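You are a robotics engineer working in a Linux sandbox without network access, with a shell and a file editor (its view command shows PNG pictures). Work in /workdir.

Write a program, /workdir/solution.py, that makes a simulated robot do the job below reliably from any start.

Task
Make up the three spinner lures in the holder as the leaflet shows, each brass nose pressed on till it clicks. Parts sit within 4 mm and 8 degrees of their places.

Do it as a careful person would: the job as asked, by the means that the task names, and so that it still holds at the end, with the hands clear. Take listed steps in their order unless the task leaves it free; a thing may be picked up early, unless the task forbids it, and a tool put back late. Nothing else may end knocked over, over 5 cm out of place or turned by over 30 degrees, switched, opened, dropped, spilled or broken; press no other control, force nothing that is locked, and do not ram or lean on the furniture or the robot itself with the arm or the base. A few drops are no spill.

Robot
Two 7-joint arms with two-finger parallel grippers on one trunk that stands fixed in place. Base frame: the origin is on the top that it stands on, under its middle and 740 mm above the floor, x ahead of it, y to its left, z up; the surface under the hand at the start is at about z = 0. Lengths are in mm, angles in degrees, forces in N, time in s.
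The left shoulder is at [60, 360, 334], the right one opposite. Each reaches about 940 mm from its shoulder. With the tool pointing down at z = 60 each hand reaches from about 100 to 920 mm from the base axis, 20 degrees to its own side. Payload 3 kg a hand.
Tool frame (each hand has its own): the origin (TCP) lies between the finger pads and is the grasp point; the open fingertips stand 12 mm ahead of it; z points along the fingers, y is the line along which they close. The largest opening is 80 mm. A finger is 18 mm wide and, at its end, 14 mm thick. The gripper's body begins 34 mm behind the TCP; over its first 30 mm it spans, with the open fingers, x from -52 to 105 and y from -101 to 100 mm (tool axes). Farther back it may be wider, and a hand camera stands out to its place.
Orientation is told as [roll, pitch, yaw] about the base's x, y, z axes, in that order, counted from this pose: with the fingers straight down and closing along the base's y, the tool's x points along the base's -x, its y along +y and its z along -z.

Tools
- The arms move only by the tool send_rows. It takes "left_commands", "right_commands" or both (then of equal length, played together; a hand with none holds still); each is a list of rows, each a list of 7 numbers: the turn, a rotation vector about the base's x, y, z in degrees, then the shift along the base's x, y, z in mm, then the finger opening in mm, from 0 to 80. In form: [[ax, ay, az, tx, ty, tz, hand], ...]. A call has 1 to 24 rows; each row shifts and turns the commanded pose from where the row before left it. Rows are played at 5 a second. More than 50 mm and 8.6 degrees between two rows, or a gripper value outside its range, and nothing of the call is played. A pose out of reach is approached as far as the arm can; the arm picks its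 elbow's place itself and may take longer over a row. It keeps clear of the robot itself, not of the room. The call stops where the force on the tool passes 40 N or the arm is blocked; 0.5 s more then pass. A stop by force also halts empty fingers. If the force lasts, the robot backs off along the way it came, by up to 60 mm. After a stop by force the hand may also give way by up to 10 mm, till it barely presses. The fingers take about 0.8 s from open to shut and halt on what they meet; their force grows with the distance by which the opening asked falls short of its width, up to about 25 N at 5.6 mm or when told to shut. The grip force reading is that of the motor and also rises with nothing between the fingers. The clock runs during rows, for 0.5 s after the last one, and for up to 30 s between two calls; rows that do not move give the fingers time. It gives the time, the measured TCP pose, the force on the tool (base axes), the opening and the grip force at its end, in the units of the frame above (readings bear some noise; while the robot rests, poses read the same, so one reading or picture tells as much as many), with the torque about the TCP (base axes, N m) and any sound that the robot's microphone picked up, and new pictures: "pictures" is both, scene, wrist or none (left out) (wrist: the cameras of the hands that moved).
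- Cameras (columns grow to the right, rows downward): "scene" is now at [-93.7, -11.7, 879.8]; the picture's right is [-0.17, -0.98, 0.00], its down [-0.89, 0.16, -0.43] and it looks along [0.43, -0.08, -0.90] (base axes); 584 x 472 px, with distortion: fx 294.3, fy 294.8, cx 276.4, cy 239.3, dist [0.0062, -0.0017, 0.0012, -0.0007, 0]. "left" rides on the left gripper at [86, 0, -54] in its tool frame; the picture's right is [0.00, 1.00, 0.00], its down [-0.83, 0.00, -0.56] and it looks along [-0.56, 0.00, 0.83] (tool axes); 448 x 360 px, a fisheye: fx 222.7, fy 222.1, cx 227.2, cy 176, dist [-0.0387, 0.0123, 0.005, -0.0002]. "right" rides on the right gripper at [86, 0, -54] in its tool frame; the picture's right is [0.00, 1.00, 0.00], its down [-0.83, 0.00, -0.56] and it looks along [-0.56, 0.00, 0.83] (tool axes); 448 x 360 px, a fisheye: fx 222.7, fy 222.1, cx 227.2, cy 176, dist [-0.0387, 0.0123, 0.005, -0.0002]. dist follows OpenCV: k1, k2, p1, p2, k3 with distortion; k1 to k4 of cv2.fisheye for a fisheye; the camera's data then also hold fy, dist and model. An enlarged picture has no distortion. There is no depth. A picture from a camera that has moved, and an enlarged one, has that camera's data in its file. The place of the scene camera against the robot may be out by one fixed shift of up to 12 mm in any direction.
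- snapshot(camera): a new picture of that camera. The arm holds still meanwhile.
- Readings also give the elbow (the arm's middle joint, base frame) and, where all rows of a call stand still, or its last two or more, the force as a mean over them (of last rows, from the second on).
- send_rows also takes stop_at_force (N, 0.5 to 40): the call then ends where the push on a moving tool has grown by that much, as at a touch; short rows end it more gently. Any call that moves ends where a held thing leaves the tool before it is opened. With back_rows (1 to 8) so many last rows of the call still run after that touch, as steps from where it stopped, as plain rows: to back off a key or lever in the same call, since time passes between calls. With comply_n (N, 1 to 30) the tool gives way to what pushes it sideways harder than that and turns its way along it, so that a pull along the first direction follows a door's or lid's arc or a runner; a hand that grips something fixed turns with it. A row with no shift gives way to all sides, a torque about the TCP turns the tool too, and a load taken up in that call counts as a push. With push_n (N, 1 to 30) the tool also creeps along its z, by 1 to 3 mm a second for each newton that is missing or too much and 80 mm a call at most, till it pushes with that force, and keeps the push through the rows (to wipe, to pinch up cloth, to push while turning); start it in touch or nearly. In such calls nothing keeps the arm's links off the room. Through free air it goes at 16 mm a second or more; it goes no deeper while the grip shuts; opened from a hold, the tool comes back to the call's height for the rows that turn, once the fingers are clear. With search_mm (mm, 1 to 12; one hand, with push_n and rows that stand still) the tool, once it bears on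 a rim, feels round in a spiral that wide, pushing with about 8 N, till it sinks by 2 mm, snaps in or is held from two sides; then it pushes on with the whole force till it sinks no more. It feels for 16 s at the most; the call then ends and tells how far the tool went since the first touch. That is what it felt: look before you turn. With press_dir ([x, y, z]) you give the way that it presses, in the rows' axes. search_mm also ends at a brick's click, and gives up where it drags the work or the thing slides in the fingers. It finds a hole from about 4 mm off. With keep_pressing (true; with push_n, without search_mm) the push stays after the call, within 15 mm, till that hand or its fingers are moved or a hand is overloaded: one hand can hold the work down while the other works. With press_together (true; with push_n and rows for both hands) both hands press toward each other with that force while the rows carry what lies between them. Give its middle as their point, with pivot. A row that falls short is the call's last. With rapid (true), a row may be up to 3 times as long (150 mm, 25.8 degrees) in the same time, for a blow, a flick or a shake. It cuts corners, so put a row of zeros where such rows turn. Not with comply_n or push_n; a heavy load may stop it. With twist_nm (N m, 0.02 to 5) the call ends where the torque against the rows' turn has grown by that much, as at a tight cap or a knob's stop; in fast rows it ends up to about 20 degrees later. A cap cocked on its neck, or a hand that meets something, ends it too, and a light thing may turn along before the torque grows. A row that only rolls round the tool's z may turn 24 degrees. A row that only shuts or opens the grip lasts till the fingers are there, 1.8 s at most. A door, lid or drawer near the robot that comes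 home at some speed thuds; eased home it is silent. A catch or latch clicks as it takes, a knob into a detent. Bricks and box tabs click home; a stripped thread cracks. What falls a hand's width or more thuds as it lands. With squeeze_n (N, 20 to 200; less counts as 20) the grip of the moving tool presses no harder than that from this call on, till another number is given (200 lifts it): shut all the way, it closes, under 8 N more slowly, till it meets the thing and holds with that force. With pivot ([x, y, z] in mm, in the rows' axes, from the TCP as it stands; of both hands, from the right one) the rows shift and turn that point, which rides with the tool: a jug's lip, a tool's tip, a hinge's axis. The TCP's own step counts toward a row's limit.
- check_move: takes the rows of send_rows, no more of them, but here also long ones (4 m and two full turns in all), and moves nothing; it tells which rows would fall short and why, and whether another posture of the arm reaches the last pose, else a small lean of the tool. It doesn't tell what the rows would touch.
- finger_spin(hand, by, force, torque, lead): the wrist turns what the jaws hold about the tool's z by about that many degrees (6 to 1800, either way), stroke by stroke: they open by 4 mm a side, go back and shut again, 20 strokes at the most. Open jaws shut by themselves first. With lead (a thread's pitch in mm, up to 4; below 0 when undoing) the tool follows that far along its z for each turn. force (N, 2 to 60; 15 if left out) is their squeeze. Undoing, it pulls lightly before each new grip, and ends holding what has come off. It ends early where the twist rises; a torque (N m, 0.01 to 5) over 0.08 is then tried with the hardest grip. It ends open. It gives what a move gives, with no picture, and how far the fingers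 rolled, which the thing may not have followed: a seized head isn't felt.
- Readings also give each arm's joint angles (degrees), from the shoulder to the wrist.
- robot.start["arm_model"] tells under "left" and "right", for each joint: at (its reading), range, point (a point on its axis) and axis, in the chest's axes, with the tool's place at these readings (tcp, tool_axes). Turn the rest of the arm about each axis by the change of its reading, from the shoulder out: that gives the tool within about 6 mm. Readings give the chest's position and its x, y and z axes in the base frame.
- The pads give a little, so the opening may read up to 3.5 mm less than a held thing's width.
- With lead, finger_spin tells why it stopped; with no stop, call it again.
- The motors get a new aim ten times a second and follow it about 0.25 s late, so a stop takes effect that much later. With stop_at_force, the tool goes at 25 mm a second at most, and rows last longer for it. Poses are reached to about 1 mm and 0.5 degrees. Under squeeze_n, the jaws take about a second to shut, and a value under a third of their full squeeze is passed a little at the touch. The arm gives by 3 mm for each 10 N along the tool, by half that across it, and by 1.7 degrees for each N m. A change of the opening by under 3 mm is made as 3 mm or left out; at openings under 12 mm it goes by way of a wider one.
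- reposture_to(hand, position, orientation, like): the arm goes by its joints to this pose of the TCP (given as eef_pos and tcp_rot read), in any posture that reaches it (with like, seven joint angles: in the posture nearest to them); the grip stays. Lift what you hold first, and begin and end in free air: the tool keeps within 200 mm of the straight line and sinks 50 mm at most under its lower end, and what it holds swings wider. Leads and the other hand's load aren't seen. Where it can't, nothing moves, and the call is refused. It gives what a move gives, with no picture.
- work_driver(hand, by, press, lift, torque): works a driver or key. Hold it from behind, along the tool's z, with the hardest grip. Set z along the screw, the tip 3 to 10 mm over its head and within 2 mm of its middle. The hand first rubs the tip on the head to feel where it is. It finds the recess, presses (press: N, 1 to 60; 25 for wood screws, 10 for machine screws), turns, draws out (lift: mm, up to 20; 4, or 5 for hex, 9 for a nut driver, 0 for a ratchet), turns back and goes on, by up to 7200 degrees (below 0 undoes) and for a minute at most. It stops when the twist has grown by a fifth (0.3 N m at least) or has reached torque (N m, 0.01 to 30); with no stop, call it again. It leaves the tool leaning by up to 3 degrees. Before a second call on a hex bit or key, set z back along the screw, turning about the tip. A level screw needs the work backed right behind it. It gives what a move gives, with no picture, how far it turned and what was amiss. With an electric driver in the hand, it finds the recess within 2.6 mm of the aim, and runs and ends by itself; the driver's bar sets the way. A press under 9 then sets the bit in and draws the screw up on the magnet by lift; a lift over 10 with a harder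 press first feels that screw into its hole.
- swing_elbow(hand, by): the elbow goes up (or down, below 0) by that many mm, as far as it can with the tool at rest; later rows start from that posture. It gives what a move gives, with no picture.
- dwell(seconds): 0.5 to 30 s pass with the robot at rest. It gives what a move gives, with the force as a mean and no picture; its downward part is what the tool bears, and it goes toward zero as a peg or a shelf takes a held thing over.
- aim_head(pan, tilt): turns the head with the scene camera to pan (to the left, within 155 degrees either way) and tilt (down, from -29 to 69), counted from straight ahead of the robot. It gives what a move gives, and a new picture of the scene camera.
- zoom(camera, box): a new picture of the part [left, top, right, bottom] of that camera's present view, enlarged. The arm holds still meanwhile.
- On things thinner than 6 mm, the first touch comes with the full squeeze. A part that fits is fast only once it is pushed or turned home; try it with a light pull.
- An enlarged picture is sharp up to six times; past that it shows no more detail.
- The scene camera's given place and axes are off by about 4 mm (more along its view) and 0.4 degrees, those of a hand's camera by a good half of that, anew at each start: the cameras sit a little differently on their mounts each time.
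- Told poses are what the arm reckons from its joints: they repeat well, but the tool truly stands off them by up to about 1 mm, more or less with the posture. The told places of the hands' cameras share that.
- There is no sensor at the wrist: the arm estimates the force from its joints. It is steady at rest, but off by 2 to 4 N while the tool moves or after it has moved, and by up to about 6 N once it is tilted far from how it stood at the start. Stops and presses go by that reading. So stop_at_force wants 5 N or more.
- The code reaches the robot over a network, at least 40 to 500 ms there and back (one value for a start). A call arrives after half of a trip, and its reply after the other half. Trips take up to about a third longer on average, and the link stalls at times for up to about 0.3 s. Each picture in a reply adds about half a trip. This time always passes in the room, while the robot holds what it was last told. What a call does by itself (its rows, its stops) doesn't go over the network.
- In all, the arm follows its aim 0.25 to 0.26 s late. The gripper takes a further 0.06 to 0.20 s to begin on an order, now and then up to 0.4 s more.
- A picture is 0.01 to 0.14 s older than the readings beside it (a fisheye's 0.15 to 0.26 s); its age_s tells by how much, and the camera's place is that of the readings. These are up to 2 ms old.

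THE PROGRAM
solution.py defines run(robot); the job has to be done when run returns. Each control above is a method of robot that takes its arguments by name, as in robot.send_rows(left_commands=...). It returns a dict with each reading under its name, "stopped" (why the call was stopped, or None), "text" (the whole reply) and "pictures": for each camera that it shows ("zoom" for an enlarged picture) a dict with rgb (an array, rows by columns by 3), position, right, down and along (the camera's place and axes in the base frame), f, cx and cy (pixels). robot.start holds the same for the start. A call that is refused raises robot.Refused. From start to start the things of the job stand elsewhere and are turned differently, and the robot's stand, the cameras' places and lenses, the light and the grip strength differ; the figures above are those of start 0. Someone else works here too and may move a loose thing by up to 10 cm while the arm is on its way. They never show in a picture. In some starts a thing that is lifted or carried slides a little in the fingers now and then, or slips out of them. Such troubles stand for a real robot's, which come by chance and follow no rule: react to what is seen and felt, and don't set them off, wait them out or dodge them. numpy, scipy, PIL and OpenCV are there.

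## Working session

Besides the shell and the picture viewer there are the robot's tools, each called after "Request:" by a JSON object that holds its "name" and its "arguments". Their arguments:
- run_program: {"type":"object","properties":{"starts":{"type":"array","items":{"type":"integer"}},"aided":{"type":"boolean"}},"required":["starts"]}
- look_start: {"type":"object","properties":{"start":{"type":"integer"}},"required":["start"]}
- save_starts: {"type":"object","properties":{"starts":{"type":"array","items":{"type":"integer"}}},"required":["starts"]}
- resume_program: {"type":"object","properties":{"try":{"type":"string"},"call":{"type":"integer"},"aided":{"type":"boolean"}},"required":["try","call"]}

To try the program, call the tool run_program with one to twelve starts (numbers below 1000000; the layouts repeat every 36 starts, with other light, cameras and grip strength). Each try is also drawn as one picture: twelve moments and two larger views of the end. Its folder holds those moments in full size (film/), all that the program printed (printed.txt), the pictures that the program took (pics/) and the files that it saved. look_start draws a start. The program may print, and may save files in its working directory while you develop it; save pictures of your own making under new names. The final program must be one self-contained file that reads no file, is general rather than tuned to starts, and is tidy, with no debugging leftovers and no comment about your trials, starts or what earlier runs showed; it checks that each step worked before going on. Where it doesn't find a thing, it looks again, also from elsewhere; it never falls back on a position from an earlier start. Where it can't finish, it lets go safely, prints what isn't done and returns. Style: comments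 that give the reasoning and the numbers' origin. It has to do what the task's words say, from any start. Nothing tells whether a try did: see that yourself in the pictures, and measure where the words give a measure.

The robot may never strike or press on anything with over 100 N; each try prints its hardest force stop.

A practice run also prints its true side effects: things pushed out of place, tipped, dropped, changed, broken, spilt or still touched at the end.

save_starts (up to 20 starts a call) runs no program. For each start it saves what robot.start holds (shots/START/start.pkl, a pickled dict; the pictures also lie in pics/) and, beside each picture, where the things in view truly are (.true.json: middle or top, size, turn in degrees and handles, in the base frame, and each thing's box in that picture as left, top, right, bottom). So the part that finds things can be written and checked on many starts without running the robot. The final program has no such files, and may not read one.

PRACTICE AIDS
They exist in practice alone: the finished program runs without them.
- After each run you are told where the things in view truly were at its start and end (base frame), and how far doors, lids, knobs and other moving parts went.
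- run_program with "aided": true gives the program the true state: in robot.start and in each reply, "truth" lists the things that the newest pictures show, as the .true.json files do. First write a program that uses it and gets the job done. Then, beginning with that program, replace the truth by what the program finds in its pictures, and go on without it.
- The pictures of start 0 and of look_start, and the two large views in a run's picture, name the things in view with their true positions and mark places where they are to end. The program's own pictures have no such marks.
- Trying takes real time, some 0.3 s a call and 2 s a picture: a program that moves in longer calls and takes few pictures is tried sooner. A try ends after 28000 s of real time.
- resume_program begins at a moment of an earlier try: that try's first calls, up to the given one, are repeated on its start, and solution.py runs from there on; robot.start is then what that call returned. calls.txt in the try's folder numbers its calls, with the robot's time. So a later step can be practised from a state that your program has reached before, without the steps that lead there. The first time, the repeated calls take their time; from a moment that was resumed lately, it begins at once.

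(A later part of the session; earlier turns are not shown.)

```bash
cd /workdir; cat src/h_know.py src/i_scout.py
```

```text
# ---------------------------------------------------------------------------------------------
# Telling the parts apart
# ---------------------------------------------------------------------------------------------

SURE = 0.55  # a part that is there bears out 0.6 to 0.9 of its outline, clutter up to 0.45


def attitudes(shape, leaning):
    """Axes in which the shape rests on a flat top or, if `leaning`, against an edge as well."""
    # Each entry: roll about the shape's x, pitch about its y, and the yaws worth telling apart.
    if shape is PROPELLER:
        flat = [(0, 0, range(0, 180, 10)), (90, 0, range(0, 180, 10))]
        more = [(roll, pitch, range(0, 180, 10)) for roll, pitch in ((30, 0), (-30, 0))]
        more += [(roll, 18, range(0, 360, 10)) for roll in (0, 45, 90, 135)]
    elif shape is NOSE:
        flat = [(0, 0, range(0, 180, 15)), (0, 90, range(0, 360, 12))]
        more = [(0, pitch, range(0, 360, 12)) for pitch in (22, 45, 68, 112)]
    elif shape is BODY:
        flat = [(0, 0, [0]), (0, 90, range(0, 360, 5))]
        more = [(0, pitch, range(0, 360, 5)) for pitch in (70, 80, 98)]
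    else:
        flat = [(0, 0, [0]), (0, 90, range(0, 180, 20))]
        more = [(0, pitch, range(0, 360, 30)) for pitch in (22, 45, 68)]
    return [turn(yaw * UP) @ turn([0, pitch, 0]) @ turn([roll, 0, 0])
            for roll, pitch, yaws in flat + (more if leaning else []) for yaw in yaws]


def recognise(pictures, place, shapes, obstacles, reach):
    """The best fit of any of the shapes with its middle within `reach` of the place, or None."""
    hidden = covered_by(obstacles, place)

    def guesses(shape, middle, leaning):
        return [Fit(shape, middle - axes @ shape.middle, axes) for axes in attitudes(shape, leaning)]

    fits = []
    for shape in shapes:
        # A part's middle may be anywhere from 5 above the bench to 7 above the holder.
        rough = scan(guesses(shape, at_height(place, 17), False), pictures, lattice(reach, 1.2, range(-12, 16, 3)), 1.2)[0]
        if rough.share > 0.2:
            close = scan(guesses(shape, rough.middle, True), pictures, lattice(4, 0.8, range(-4, 5, 2)))
            close = close[:3] + [guess for guess in close[3:] if guess.tilt < 1][:1]
            close = [refine(guess, pictures, (2, 2, 2), (12, 12, 12), hidden=hidden) for guess in close]
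            # A bead looks much the same from all sides; in doubt it stands as beads mostly do.
            fits.append(max(close, key=lambda fit: fit.share + 0.04 * (fit.tilt < 8)))
    # A straight edge can pass for a lying nose, but that nose would lie half inside something.
    fits = [fit for fit in fits if fit.share > SURE and fit.length > 30
            and not any(thing.holds(fit.middle, 2) for thing in obstacles)]
    if not fits:
        return None
    fit = max(fits, key=lambda fit: fit.evidence)
    if fit.shape not in (NOSE, BODY) and fit.tilt > 90:
        fit = fit.turned(180 * fit.axes[:, 0])  # beads and propellers are alike at both ends
    return coloured(settled(fit), pictures)


def find_standing(guesses, pictures, hidden, reach, heights=(0,), sway=1):
    """A thing that stands like a guess, give or take `sway` degrees, within `reach` and at one of the heights; or None."""
    rough = scan(guesses, pictures, lattice(reach, 0.8, heights), hidden=hidden)[0]
    fit = refine(rough, pictures, (2, 2, min(np.ptp(heights), 2)), (sway, sway, 5), hidden=hidden)
    return coloured(fit, pictures) if fit.share > SURE and fit.length > 15 else None


def find_hole(place, pictures):
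    """The rim of the holder's hole that lies within 4 mm of the place, or None."""
    hole = refine(scan([Fit(HOLE, place, np.eye(3))], pictures, lattice(4, 0.5))[0], pictures, (2, 2, 0), (0, 0, 0))
    return hole if hole.share > 0.6 else None


def settled(fit):
    """A fit that is all but upright or lying is exactly so, and rests on the nearest top."""
    for pitch in (0, 90):
        # The outline of a bead tells its tilt only to some 10 degrees.
        if abs(fit.tilt - pitch) < {BODY: 6, NOSE: 8}.get(fit.shape, 14):
            fit = fit.turned((fit.tilt - pitch) * unit(np.cross(fit.axes[:, 2], UP)))
    gaps = fit.points[:, 2].min() - LEVELS
    gap = gaps[np.abs(gaps).argmin()]
    return replace(fit, place=fit.place - gap * UP) if abs(gap) < 2.5 else fit


def tint_mismatch(rgb, surroundings, colour):
    rgb = np.asarray(rgb) + 4.0
    *hue, lightness = TINTS[colour]
    return np.sum((rgb / rgb.max() - hue) ** 2) + 0.03 * np.log(rgb.max() / (np.max(surroundings) + 4.0) / lightness) ** 2


def coloured(fit, pictures):
    inner, outer = [], []
    for picture in pictures:
        mask = np.zeros(picture.rgb.shape[:2], np.uint8)
        for solid in fit.shape.solids[:3 if fit.shape is PROPELLER else 1]:
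            pixels = picture.project(fit.place + solid @ fit.axes.T)
            cv2.fillConvexPoly(mask, cv2.convexHull(np.round(pixels).astype(np.int32)), 1)
        inner.append(picture.rgb[cv2.erode(mask, np.ones((5, 5))) > 0])
        outer.append(picture.rgb[mask == 0])
    grey = [[128, 128, 128]]  # stands in where the part lies outside the pictures
    inner, outer = (np.median(np.vstack([*pixels, grey]), axis=0) for pixels in (inner, outer))
    return replace(fit, mismatch={colour: tint_mismatch(inner, outer, colour) for colour in PALETTE[fit.shape]})


def footprints(fit):
    """Obstacles that stand for a part."""
    if fit.shape is BODY and fit.tilt < 20:
        # As thick as the body all the way up: a thin wire would pass between the hand's balls.
        wire = 90 * fit.axes[:, 2]
        return [block(fit.place + wire / 2, yaw_of(wire), np.hypot(*wire[:2]), 0, fit.points[:, 2].max(), 7.5)]
    things = []
    for points in [fit.place + solid @ fit.axes.T for solid in fit.shape.solids] if fit.shape is BODY else [fit.points]:
        middle, (length, width), yaw = cv2.minAreaRect(points[:, :2].astype(np.float32))
        rounding = 0.4 * min(length, width)
        things.append(block(middle, yaw, length - 2 * rounding, width - 2 * rounding, points[:, 2].max(), rounding, points[:, 2].min()))
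    return things


def camera_error(sightings, spread, slack, places, guess=(), views=0):
    """Solve for a camera's error (see Picture.corrected) from where things showed in its pictures.

    `sightings` holds (number of the view, picture, key, apparent place). places(unknowns) gives
    the true places by their keys, and `guess` starts those unknowns off. The error is expected to
    be as large as `spread`, and each of the `views` to be out by `slack` on its own.
    """
    def misfit(values):
        error, unknowns, shifts = np.split(values, [6, 6 + len(guess)])
        true, shifts = places(unknowns), shifts.reshape(-1, 3)
        misses = [(picture.corrected(error).project(true[key] + shifts[view]) - picture.project(apparent))
                  / picture.pixels_per_mm(apparent) for view, picture, key, apparent in sightings]
        return np.r_[error / spread, shifts.ravel() / slack, np.ravel(misses) / (slack / 3)]

    values = least_squares(misfit, np.r_[np.zeros(6), guess, np.zeros(3 * views)], loss="soft_l1", f_scale=2.0).x
    return values[:6], values[6:6 + len(guess)]


# ---------------------------------------------------------------------------------------------
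# Keeping track of where everything is
# ---------------------------------------------------------------------------------------------

@dataclass(eq=False)
class Lure:
    mark: int                                  # index into MARKS
    hole: np.ndarray                           # the middle of its rim
    parts: dict = field(default_factory=dict)  # what sits on it so far, by shape
    clicked: bool = False
    doubtful: bool = False                     # whether a part may have got onto it unseen
    trouble: str = ""                          # why the work on it was given up


class Scout:
    """Knows the bench and the parts on it, and takes the arms there. One arm is out at a time."""

    def __init__(self, robot):
        self.bench = Bench(robot)
        near, far = ("right", "left")[::self.bench.side]
        # Parked like this, the arms are out of each other's way and of the head camera's view.
        self.arms = [Arm(robot, far, [32, -42, 0, 135, 0, 87, 0], self.bench.spot(130, 290, 250)),
                     Arm(robot, near, [-60, -10, 0, 125, 0, 65, 0], self.bench.spot(130, 560, 250))]
        self.active = None
        self.parts, self.lures = [], []
        self.unsure = []     # obstacles for bodies that may stand about unmeasured
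        self.blanks = []     # places where a close look found nothing
        self.clues = []      # places near which a part has gone missing
        self.sightings = []  # (place by a hand camera, place by the uncorrected head camera)

    def placed(self):
        return [fit for lure in self.lures for fit in lure.parts.values()]

    def obstacles(self, arm=None, without=()):
        things = self.bench.obstacles() + self.unsure
        things += [thing for fit in self.parts + self.placed() if fit not in without for thing in footprints(fit)]
        for other in self.arms:
            if arm not in (None, other):
                things += [post(other.base, 100, 750), post(other.home_place, 120, 900)]
        return things

    def park(self):
        if self.active:
            self.active.travel(self.obstacles(self.active), self.active.home)
            self.active = None

    def go(self, poses, load=()):
        """Bring an arm above the cheapest of the poses that it finds a way to, and return that."""
        poses = [pose for pose in poses if np.isfinite(pose.cost)]
        for _ in range(min(len(poses), 6)):
            pose = min(poses, key=lambda pose: pose.price)
            if pose.arm is not self.active:
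                self.park()
                self.active = pose.arm
            try:
                pose.arm.travel(self.obstacles(pose.arm), pose.posture, load)
                return pose
            except Slipped:
                raise
            except Setback:
                pose.shun()
                poses.remove(pose)
        raise Setback("no arm finds a way there")

    def viewpoints(self, arm, place, yaws, tilts, distances, spread, subject=None):
        """Poses that aim the hand camera at the place, dearer the more of it is hidden from them."""
        grid = np.array(list(itertools.product(yaws, tilts, distances)), float)
        axes = np.array([tool_axes(yaw, tilt) for yaw, tilt, _ in grid])
        poses = arm.rate(self.obstacles(arm), place - axes[:, :, 2] * grid[:, 2:], axes, arm.gap,
                         shifts=[(0, y, 8) for y in np.linspace(-spread - 6, spread + 6, 5)])
        hidden, ring = covered_by(self.obstacles(without=[subject]), place), place + circle(9, 3, sides=6)[:6]
        for pose, (_, tilt, distance) in zip(poses, grid):
            if np.isfinite(pose.cost):
                eyes = [pose.place + pose.axes @ (arm.mount[0] + [0, side * spread, 0]) for side in (-1, 1)]
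                pose.cost += 0.4 * distance + 0.2 * abs(tilt) + sum(60 * hidden(ring, eye).mean() for eye in eyes)
                pose.cost += 0.04 * np.abs(pose.posture - arm.posture).sum()
        return poses

    def glance(self, place, reach, subject=None, like=None):
        """Two close pictures of a place, and the pose they were taken from.

        An arm's error changes with its posture, so what is to be gripped in the pose `like` is
        best measured from one much like it.
        """
        yaws = np.arange(0, 360, 30) + (yaw_of(like.axes[:, 1]) if like else 0)
        poses = [pose for arm in self.arms
                 for pose in self.viewpoints(arm, place, yaws, (-30, -15, 0, 15, 30, 45), (55, 85, 125, 175), 28, subject)]
        for pose in poses if like else ():
            pose.cost += 0.25 * np.abs(pose.posture - like.posture).sum() if pose.arm is like.arm else 120
        pose = self.go(poses)
        try:
            return pose.arm.look_twice(place, reach, 28), pose
        except Setback:
            pose.shun()
            raise

    def set_up(self):
        """Map the bench, set the cameras right on the holder and read its marks."""
        bench = self.bench
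        if not bench.tiles:
            for arm in self.arms:
                arm.move(at_height(arm.place, max(arm.place[2], 400)), step=45)
                arm.set_fingers(30)
                arm.travel(bench.obstacles(), arm.home)
        self.park()
        bench.photograph()
        bench.map()
        self.unsure = [block(bench.rack.place, yaw_of(bench.rack.axes[:, 0]), 2 * RACK_PITCH, 0, WIRE_TIP, 20)]
        apparent = bench.uncorrected(at_height(bench.holder.place, HOLDER_TOP))
        pictures = [picture for arm in self.arms[::-1] for picture in self.calibrate(arm)]
        self.sightings = [(at_height(bench.holder.place, HOLDER_TOP), apparent)]
        self.correct_head()
        self.read_marks(pictures)

    def calibrate(self, arm):
        """Find a hand camera's error, and the holder's place, from views of the holes from all round."""
        holder, pictures, sightings = self.bench.holder, [], []
        middle, arm.camera_error = at_height(holder.place, HOLDER_TOP), np.zeros(6)
        for yaw in yaw_of(self.bench.inward) + np.arange(0, 360, 60):
            try:
                self.go(self.viewpoints(arm, middle, yaw + np.array([-15, 0, 15]), (-25, -12, 0, 15, 30), (60, 90), 0))
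            except Setback:
                continue
            pictures.append(arm.look(middle, 85))
            guesses = [Fit(HOLES, holder.place, turn(change * UP) @ holder.axes) for change in (-1.5, 0, 1.5)]
            row = scan(guesses, pictures[-1:], lattice(24, 1), blur=1.2)[0]
            for k in (-1, 0, 1):
                hole = find_hole(row.place + row.axes @ [k * HOLE_PITCH, 0, HOLDER_TOP], pictures[-1:])
                if hole:
                    sightings.append((len(pictures) - 1, pictures[-1], k, hole.place))
        if len(sightings) < 7:
            raise Setback(f"the {arm.side} camera does not see the holder's holes")

        def holes(pose):
            return {k: at_height(pose, HOLDER_TOP) + k * HOLE_PITCH * heading(pose[2]) for k in (-1, 0, 1)}

        # The mounts are out by some 2.5 mm and 0.25 degrees, the arm by 0.35 mm from view to view.
        arm.camera_error, pose = camera_error(sightings, np.repeat([2.5, 0.25], 3), 0.35, holes,
                                              [*holder.place[:2], yaw_of(holder.axes[:, 0])], len(pictures))
        self.bench.holder = Fit(HOLDER, at_height(pose, 0), turn(pose[2] * UP))
        return [picture.corrected(arm.camera_error) for picture in pictures]

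    def correct_head(self):
        """Set the head camera right by what the hand cameras have measured, and map the bench anew."""
        places = [place for place, _ in self.sightings]
        sightings = [(index, self.bench.tiles[0], index, apparent) for index, (_, apparent) in enumerate(self.sightings)]
        self.bench.camera_error, _ = camera_error(sightings, np.repeat([8, 0.4], 3), 1.2, lambda _: places, views=len(places))
        self.bench.map()

    def read_marks(self, pictures):
        """Each hole has a coloured mark below it, on the holder's front."""
        holder, mismatch = self.bench.holder, np.zeros((3, 3))
        holes = [holder.place + holder.axes @ [k * HOLE_PITCH, 0, HOLDER_TOP] for k in (-1, 0, 1)]
        front = -np.sign(holder.axes[:, 1] @ self.bench.inward) * holder.axes[:, 1]
        patch = 24 * front + np.array([[holder.axes @ [x, 0, z] for x in (-6, 0, 6)] for z in (-14, -12, -10)])
        for picture, (column, hole) in itertools.product(pictures, enumerate(holes)):
            colours, inside = picture.sample(hole + patch)
            if inside.all() and unit(picture.eye - hole - patch[1, 1]) @ front > 0.2:
                rgb, surroundings = (np.median(pixels, axis=(0, 1)) for pixels in (colours, picture.rgb))
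                mismatch[:, column] += [tint_mismatch(rgb, surroundings, colour) for colour in MARKS]
        if not mismatch.all():
            raise Setback("the holder's marks are not to be seen")
        self.lures = [Lure(mark, holes[column]) for mark, column in zip(*linear_sum_assignment(mismatch))]

    def inspect(self, place, shapes, subject=None, like=None, reach=14):
        """Look closely at a place, and list what is found within `reach` in place of `subject`.

        With no shapes given, the place is the foot of a standing body.
        """
        obstacles = self.obstacles(without=[subject])
        if shapes:
            pictures, pose = self.glance(place, reach + 22, subject, like)
            fit = recognise(pictures, place, shapes, obstacles, reach)
        else:
            pictures, pose = self.glance(place + 45 * UP, 55, subject, like)
            hidden = covered_by([self.bench.outline(self.bench.rack)], place)
            # The rack's holes are wide enough for a body to lean by 15 degrees.
            leans = [np.zeros(3)] + [lean * heading(yaw) for lean in (9, 14) for yaw in range(0, 360, 15)]
            fit = find_standing([Fit(BODY, place, turn(lean)) for lean in leans], pictures, hidden, reach, sway=2)
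            fit = fit and settled(fit)
        if fit is None:
            pose.shun()  # so that a second look comes from elsewhere
        self.parts = [part for part in self.parts if part is not subject
                      and not (fit and level_distance(part.middle, fit.middle) < 8)] + [fit] * bool(fit)
        return fit

    def remeasure(self, part, like=None):
        standing = part.shape is BODY and part.tilt < 20
        fit = self.inspect(*((part.place, []) if standing else (part.middle, [part.shape])), part, like)
        if fit is None:
            self.unsure += [post(part.place, 30, WIRE_TIP)] * standing
            self.clues.append(part.middle)
            raise Setback(f"the {part.shape.name} is no longer where it was")
        return fit

    def lacking(self, shape):
        """The lures that still wait for such a part."""
        return [lure for lure in self.lures if shape not in lure.parts and not lure.trouble]

    def missing(self):
        return [shape for shape in SEAT if sum(part.shape is shape for part in self.parts) < len(self.lacking(shape))]

    def take_stock(self):
        """Measure the bodies in the rack, then whatever stands out in the head camera's pictures."""
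        rack = self.bench.rack
        slots = [rack.place + rack.axes @ [k * RACK_PITCH, 0, RACK_FLOOR] for k in (-1, 0, 1)]
        slots = [slot for slot in slots if all(level_distance(slot, part.place) > 12 for part in self.parts)]
        for slot in slots:
            if BODY in self.missing():
                self.unsure = [post(other, 25, WIRE_TIP) for other in slots]
                self.inspect(slot, [])
        self.follow(self.bench.pictures)

    def follow(self, pictures, from_head=True):
        """Inspect the blobs in the pictures that no known part explains, until nothing is missing."""
        standing = [thing for fit in self.parts + self.placed() if fit.points[:, 2].max() > 45 for thing in footprints(fit)]
        leads = [(strength - 0.2 * sum(level_distance(place, blank) < 10 for blank in self.blanks), place)
                 for strength, place in self.bench.blobs(pictures, standing)]
        # Blobs over 0.3 are parts, and are taken in one pass along the bench; weaker ones may be.
        for strength, place in sorted(leads, key=lambda lead: (-min(lead[0], 0.3), lead[1] @ self.bench.along)):
            missing = self.missing()
            if BODY not in missing:
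                self.unsure = []
            if not missing or strength < 0:
                break
            if any(beside(thing, place) < 6 for part in self.parts for thing in footprints(part)):
                continue
            try:
                fit = self.inspect(place, [shape for shape in SEAT if shape is not BODY or BODY in missing])
            except Setback:
                fit = None
            if fit is None:
                self.blanks.append(place)
            elif from_head:
                self.sightings.append((fit.middle, self.bench.uncorrected(place)))
        if BODY not in self.missing():
            self.unsure = []

    def survey(self):
        self.park()
        self.bench.photograph()
        self.bench.map()
        self.take_stock()

    def sweep(self, places):
        """Search round the places with the hand cameras, which see what is hidden from the head."""
        for place in places:
            if not self.missing():
                break
            with suppress(Setback):
                pose = self.go([pose for arm in self.arms for pose in
                                self.viewpoints(arm, at_height(place, 8), range(0, 360, 45), (-25, 0, 20, 40), (200,), 0)])
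                self.follow([pose.arm.look(at_height(place, 8), 135)], from_head=False)

    def search_near(self):
        clues, self.clues = self.clues, []
        self.sweep(clues[::-1])

    def search_hiding_places(self):
        """Look under the mast's bar and behind the holder and the rack, then on top of these two."""
        stands = self.bench.holder, self.bench.rack
        self.sweep([(58, 0), (0, -65 * self.bench.side)] + [stand.place + y * stand.axes[:, 1] for stand in stands for y in (-33, 33)])
        for stand, x in itertools.product(stands, (-60, -20, 20, 60)):
            if self.missing():
                with suppress(Setback):
                    self.inspect(stand.place + stand.axes @ [x, 0, 26], self.missing(), reach=28)

    def search_everywhere(self):
        self.sweep([self.bench.spot(inward, along) for along in (400, 200, 600, 0, 800) for inward in (100, -100, 300)])

    def search(self, wanting):
        """Look further and further afield for as long as wanting() holds."""
        for stage in (self.search_near, self.survey, self.search_hiding_places, self.search_everywhere):
            if wanting():
                stage()

    def choices(self, shape, lure):
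        """The known parts of that shape that have the lure's colour, the one seen last first."""
        wanted = [PALETTE[shape][other.mark] for other in self.lacking(shape)]
        parts = [part for part in self.parts[::-1] if part.shape is shape]
        mismatch = np.reshape([part.mismatch[colour] for part in parts for colour in wanted], (len(parts), len(wanted)))
        colours = [part.colour for part in parts]
        if len(parts) >= len(wanted):
            # In a full set, the best sharing out is safer than one part's own best match.
            for row, column in zip(*linear_sum_assignment(mismatch)):
                colours[row] = wanted[column] if mismatch[row, column] < 0.1 else colours[row]
        return [part for part, colour in zip(parts, colours) if colour == PALETTE[shape][lure.mark]]

    def find(self, shape, lure):
        """The part of that shape for the lure. It is searched for if need be."""
        def wanting():
            return not self.choices(shape, lure)

        for part in [part for part in self.parts if part.shape is shape and shape not in self.missing()]:
            if wanting():
                self.remeasure(part)  # its colour may have been misread
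        self.search(wanting)
        if wanting():
            raise Hopeless(f"the {PALETTE[shape][lure.mark]} {shape.name} is nowhere to be seen")
        return self.choices(shape, lure)[0]
```

```bash
cd /workdir; cat src/j_plan.py
```

```text
# ---------------------------------------------------------------------------------------------
# Planning grips
# ---------------------------------------------------------------------------------------------

YAWS = np.arange(0, 360, 15.0)
LIFT = 40.0   # a grip is come down on from this high: enough to draw a body from the rack
HOVER = 12.0  # a part's height over the wire or the hole while both are measured
AGAIN = 100   # the cost of having to handle a part once more

# Pads that reach over a part's core meet its sides at less than 25 degrees, and do not squirt it out.
CORES = {BODY: lathed((58, 0), (78, 0)), NOSE: lathed((2, 2.6), (12, 2.6)), PROPELLER: lathed((1, 2.2), (9, 2.2)),
         BIG_BEAD: lathed((2.5, 3.2), (11.5, 3.2)), SMALL_BEAD: lathed((1.7, 2.6), (9.3, 2.6))}


@dataclass(eq=False)
class Grip:
    held: Fit     # the part in the tool frame
    tilt: float
    opening: float
    width: float  # of the part between the pads
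    cost: float
    pose: Pose = None  # in which the part is taken

    @property
    def load(self):
        return [np.c_[self.held.points, np.full(len(self.held.points), 2.0)]]

    def tool_pose(self, part):
        axes = part.axes @ self.held.axes.T
        return part.place - axes @ self.held.place, axes

    def taking(self, part):
        return self.opening, *self.tool_pose(part), LIFT, self.cost

    @cached_property
    def likeness(self):
        """Equal for grips that hold the part alike, whichever side they come from."""
        held = self.held
        spin = np.abs(held.axes[1, :2]) * (held.shape in (PROPELLER, NOSE))
        return self.opening, *np.round(np.r_[held.place / 20, held.axes[:, 2], spin], 1)


def finger_reach(tilt):
    """Height of the TCP at which the fingers' lowest corner is 1.5 above the ground."""
    return 1.5 + 12 * np.cos(np.radians(tilt)) + 9 * abs(np.sin(np.radians(tilt)))


def stands(part):
    return part.tilt < (20 if part.shape is BODY else 1)


def ready(part):
    """Whether a part can be threaded from where it is. A body is long enough to be turned up in the air."""
    return stands(part) or part.shape is BODY


def holds(part, rough):
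    """Ways to take a part: (point between the pads, yaw of the hand, width, cost).

    For threading it is held by its sides alone. If `rough`, any pinch will do that shifts it.
    """
    def closing(point, direction, width, cost):
        return [(point, yaw_of(direction) + side, width, cost) for side in (90, -90)]

    shape, bore = part.shape, part.axes[:, 2]
    if not (rough or ready(part)):
        return []
    if shape is PROPELLER:
        # By the hub's sides, its ends or the blades' tips, whichever lie about level.
        ways = [way for k, width, cost in ((1, 10.8, 0), (2, 10, 15), (0, 42.6, 35))[:3 if rough else 1]
                if abs(part.axes[2, k]) < 0.6 for way in closing(part.middle, part.axes[:, k], width, cost)]
    else:
        # A lying nose is taken near its shoulder, so that its foot stands out beyond the fingers.
        height, width = {BODY: (68, 2.1), NOSE: (7 if stands(part) else 11.5, 12.7), BIG_BEAD: (7, 15.6), SMALL_BEAD: (5.5, 12.8)}[shape]
        point, length = part.place + height * bore, shape.points[:, 2].max()
        if part.tilt < 1:
            return [(point, yaw, width, 0) for yaw in YAWS]
        ways = closing(point, np.cross(UP, bore), width, 0)
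        if rough and shape is not BODY and abs(bore[2]) < 0.45:
            ways += closing(part.place + length / 2 * bore, bore, length, 15)
    if rough and shape is not BODY:
        # Taken askew, a part turns square to the pads or stays caught between its corners.
        for yaw in yaw_of(part.axes[:, 0] if shape is PROPELLER else bore) + YAWS:
            width = 2 * np.abs((part.points - part.middle) @ heading(yaw + 90)).max()
            ways.append((part.middle, yaw, width, 50 + 0.6 * width))
    return ways


def grips(part, rough, tilts=None, play=6, shift=0, rise=0, only=None):
    """The grips on a part for threading it or, if `rough`, for shifting it.

    `play` is left beside the part; the fingers are moved by `shift` along their pads and up by
    `rise`. `only` picks some out by their numbers.
    """
    ground, found = max(part.points[:, 2].min(), 0), []
    if tilts is None:
        tilts = (-30, -24, -12, 0, 12, 24, 36, 45, 50) if rough else (-24, -12, 0, 12, 24) if stands(part) else (45, 50)
    ways = list(itertools.product(holds(part, rough), tilts))
    for (point, yaw, width, cost), tilt in ways if only is None else [ways[k] for k in only]:
        z = max(point[2], ground + finger_reach(tilt))
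        # The pads' lowest corner is to stay under a part that lies low.
        back = max(12 * np.sin(np.radians(tilt)) - 9 * np.cos(np.radians(tilt)), 0) * (z > point[2])
        held = part.seen_from(at_height(point, z + rise) + (back + shift) * heading(yaw), tool_axes(yaw, tilt))
        # How far the pads, 18 wide and ending 12 ahead of the TCP, reach over the part's core.
        x, _, z = (held.place + CORES[part.shape] @ held.axes.T).T
        depth = np.minimum(9 - np.abs(x), 12 - z).max()
        cost += 0.3 * abs(tilt) + 3 * (6 - play) + 1.5 * abs(shift) + 2 * rise + 8 * max(4 - depth, 0)
        found.append(Grip(held, tilt, max(width + 2 * play, 13), width, cost if depth > 0.9 else np.inf))
    return found


def rated(arm, obstacles, moves):
    """A Pose for each (opening, place, axes, rise, extra cost). Equal poses are rated once."""
    if not moves:
        return []
    openings, places, axes, rises, extras = map(np.array, zip(*moves))
    keys = np.round(np.c_[openings, places, 30 * axes.reshape(-1, 9), rises] + 0.123)
    _, first, same = np.unique(keys, axis=0, return_index=True, return_inverse=True)
    poses = arm.rate(obstacles, places[first], axes[first], openings[first], rises[first])
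    return [replace(poses[k], place=place, axes=own_axes, cost=poses[k].cost + extra)
            for k, place, own_axes, extra in zip(same.ravel(), places, axes, extras)]


def takings(arm, part, obstacles, rough, tilts=None):
    """The grips that the arm can take on the part where it is, best first."""
    # Where the usual grip is tight, narrower and shifted ones are tried; for shifting a part also
    # shallow ones that pass over the holder's lugs or its bolts.
    variants = [(6, 0, 0), (3, 0, 0), (3, 4, 0), (3, -4, 0)]
    variants += [(2, shift, rise) for rise in (0, 3.8, 6.3) for shift in (0, 3.5, -3.5, 7, -7)] if rough else []
    found, tight = [], range(len(grips(part, rough, tilts)))
    for variant in variants:
        options = [(k, grip) for k, grip in zip(tight, grips(part, rough, tilts, *variant, only=tight)) if np.isfinite(grip.cost)]
        poses = rated(arm, obstacles, [grip.taking(part) for _, grip in options])
        found += [replace(grip, pose=pose) for (_, grip), pose in zip(options, poses) if np.isfinite(pose.cost)]
        tight = sorted(set(tight) - {k for (k, _), pose in zip(options, poses) if pose.room >= 4})
    if found:
        # Nothing else may lie between the fingers.
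        shut = hand_balls(*map(np.array, zip(*((grip.pose.place, grip.pose.axes, min(grip.width, 11)) for grip in found))))
        found = itertools.compress(found, clearance(obstacles, *shut) > 0)
    return sorted(found, key=lambda grip: grip.pose.price)


def distinct(grips):
    """Of grips that hold the part alike, only the first."""
    return list({grip.likeness: grip for grip in list(grips)[::-1]}.values())


def threadings(arm, grips, lure, holder, obstacles):
    """The ways to let go of the part on the lure, as pairs of a grip and a pose."""
    chosen, moves = [], []
    for grip in distinct(grips):
        shape, seat = grip.held.shape, SEAT[grip.held.shape]
        entry = HOLDER_TOP if shape is BODY else WIRE_TIP
        # The leaflet draws blades and eyes in line with the holder.
        for yaw in yaw_of(holder.axes[:, 0]) + np.array([0, 180]) if shape in (PROPELLER, NOSE) else YAWS:
            place, axes = grip.tool_pose(Fit(shape, at_height(lure.hole, seat), turn(yaw * UP)))
            # Beads and propellers slide down by themselves. The palm is 34 behind the TCP and has
            # to stay above the wire's tip.
            least = max(WIRE_TIP - 28 - place[2], 1)
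            for drop in [0] if shape in (BODY, NOSE) else [least, least + 10]:
                chosen.append(grip)
                moves.append((grip.opening, place + drop * UP, axes, entry + HOVER - seat - drop, drop))
    return [(grip, pose) for grip, pose in zip(chosen, rated(arm, obstacles, moves)) if np.isfinite(pose.cost)]


def landed(part, ground=0):
    """How a part comes to rest when let go. A body tips at 9 degrees, the others past 33."""
    if part.shape not in (NOSE, BODY) and part.tilt > 90:
        part = part.turned(180 * part.axes[:, 0])
    pitch = 0 if part.tilt < (3 if part.shape is BODY else 23) else 90
    part = part.turned((part.tilt - pitch) * unit(np.cross(part.axes[:, 2], UP)))
    return replace(part, place=part.place + (ground - part.points[:, 2].min()) * UP)


def set_downs(grip):
    """Tilts at which the part can be put down: (tilt, the TCP's place from the spot at yaw 0, cost)."""
    held = grip.held
    bore = held.axes[:, 2] * (1 if held.shape in (NOSE, BODY) else -np.sign(held.axes[2, 2]))
    upright, options = np.degrees(np.arctan2(bore[0], -bore[2])), []
    # Past -30 the camera would meet the bench, past 50 the back of the hand.
    standing = {round(np.clip(upright, *span)) for span in ((-50 if held.shape is BODY else -30, 50), (-24, 45), (-12, 24))}
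    # What cannot be stood up is laid down much as it lay.
    lying = {grip.tilt, grip.tilt - np.clip(grip.tilt, -24, 24)}
    for tilt in standing | lying:
        carried = held.carried(np.zeros(3), tool_axes(0, tilt))
        resting = 0.3 - carried.points[:, 2].min()
        drop = max(finger_reach(tilt) - resting, 0)
        if stands(landed(carried)):
            options.append((tilt, at_height(-carried.middle, resting + drop), 1.2 * abs(tilt - upright) + 3 * drop))
        elif tilt in lying:
            options.append((tilt, at_height(-carried.middle, resting + drop), AGAIN + 3 * drop))
    return options


def least_set_down(grip):
    return min(cost for _, _, cost in set_downs(grip))


def roominess(obstacles, places):
    """For each place on the bench or a board: 1 if a hand can take a part there from any side, 0 in an obstacle."""
    def wanted(obstacle):
        # Tall things are in the way of the palm and the camera, low ones of the fingers alone.
        rise = obstacle.top - places[:, 2]
        return np.select([rise > 33, rise > 8, rise > 1], [145, 60, 35], np.nan)

    return np.fmin.reduce([np.ones(len(places))] + [beside(obstacle, places) / wanted(obstacle) for obstacle in obstacles])


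@dataclass(eq=False)
class Shove:
    """A part that leaves no room for a grip is pushed out sideways."""
    pose: Pose          # in which the stroke begins
    stroke: np.ndarray  # of the hand
    shift: np.ndarray   # of the part


def escapes(part, obstacles, obstacles_then, toward):
    """For each way that a part is free to slide: the shift that gains it the most room, and its cost."""
    ground, lengths = part.points[:, 2].min(), np.arange(0, 91, 6.0)
    near = [thing for thing in obstacles if thing.top > ground + 1 > thing.bottom - 20 and beside(thing, part.middle) < 120]
    for yaw in YAWS:
        shifts = np.outer(lengths, heading(yaw))
        costs = 120 * (1 - roominess(obstacles_then, at_height(part.middle, ground) + shifts))
        costs += 0.3 * lengths - 0.3 * shifts @ unit(at_height(toward - part.middle, 0))
        for thing in near:
            # It may slide along what it touches, but not into it.
            gaps = beside(thing, part.points + shifts[:, None]).min(axis=1)
            costs[np.minimum.accumulate(gaps) < min(gaps[0] - 1, 1)] = np.inf
        costs[lengths < 30] = np.inf
        if np.isfinite(costs.min()):
            yield shifts[costs.argmin()], costs.min()


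def shoves(arm, part, obstacles, obstacles_then, paddle=None):
    """The arm's ways to push a part to where there will be more room, with their prices.

    It pushes with the side of its shut fingertips or, to reach in under something, with a body
    that it holds nearly level in the grip `paddle`.
    """
    pusher = box_skin((-9, 9), (-14, 14), (0, 12), 3, 0)[:, :3]
    if paddle:
        pusher = paddle.held.place + lathed(*((z, 6.9) for z in range(0, 40, 4))) @ paddle.held.axes.T
    ground, moves, shifts = max(part.points[:, 2].min(), 0), [], []
    for (shift, cost), side, tilt in itertools.product(escapes(part, obstacles, obstacles_then, arm.hub), (90, -90),
                                                       (36, 45, 50) if paddle else (-24, 0, 24, 45)):
        way, axes = unit(shift), tool_axes(yaw_of(shift) + side, tilt)
        across, points = np.cross(UP, way), pusher @ axes.T
        lowest = points[:, 2].min()
        edge = points[points[:, 2] < lowest + 7] @ across
        # A part soon slides off an edge that slopes.
        slope = 3 * (90 + paddle.tilt - tilt) if paddle else 0.5 * abs(tilt)
        # The pusher passes 2 above the ground, and meets the part with its middle if there is room.
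        meeting = at_height(part.middle, ground + 2 - lowest) + way * (((part.points - part.middle) @ way).min() - (points @ way).max())
        for share in (0, -0.35, 0.35, -0.6, 0.6, -0.8, 0.8):
            place = meeting - across * (edge.max() + edge.min() + share * np.ptp(edge)) / 2
            moves.append((0, place, axes, LIFT, cost + 60 * share ** 2 + slope))
            shifts.append(shift)
    low = [thing for thing in obstacles if thing.bottom < ground + 30]
    strokes = []
    for pose, shift in sorted(zip(rated(arm, obstacles, moves), shifts), key=lambda pair: pair[0].price)[:150]:
        # Only the ends of the stroke have to be free from above.
        for run_up in (5, 25, 50) if np.isfinite(pose.cost) else ():
            places = np.linspace(pose.place - run_up * unit(shift), pose.place + shift, 12)
            points = places[:, None] + pusher @ pose.axes.T
            if min(clearance(low, points, 0).min(), clearance(obstacles, points[[0, -1]], 0).min() - 2) > 1:
                strokes.append((pose, shift, places))
                break
    stages = rated(arm, obstacles, [(0, place, pose.axes, LIFT, 0) for pose, _, places in strokes for place in places])
    return [(pose.price + 0.5 * max(stage.price for stage in stages[12 * k:12 * k + 12]), Shove(stages[12 * k], places[-1] - places[0], shift))
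            for k, (pose, shift, places) in enumerate(strokes)]


def best(plans):
    """The cheapest of pairs of a price and a plan."""
    return min([(np.inf, None), *plans], key=lambda plan: plan[0])
```

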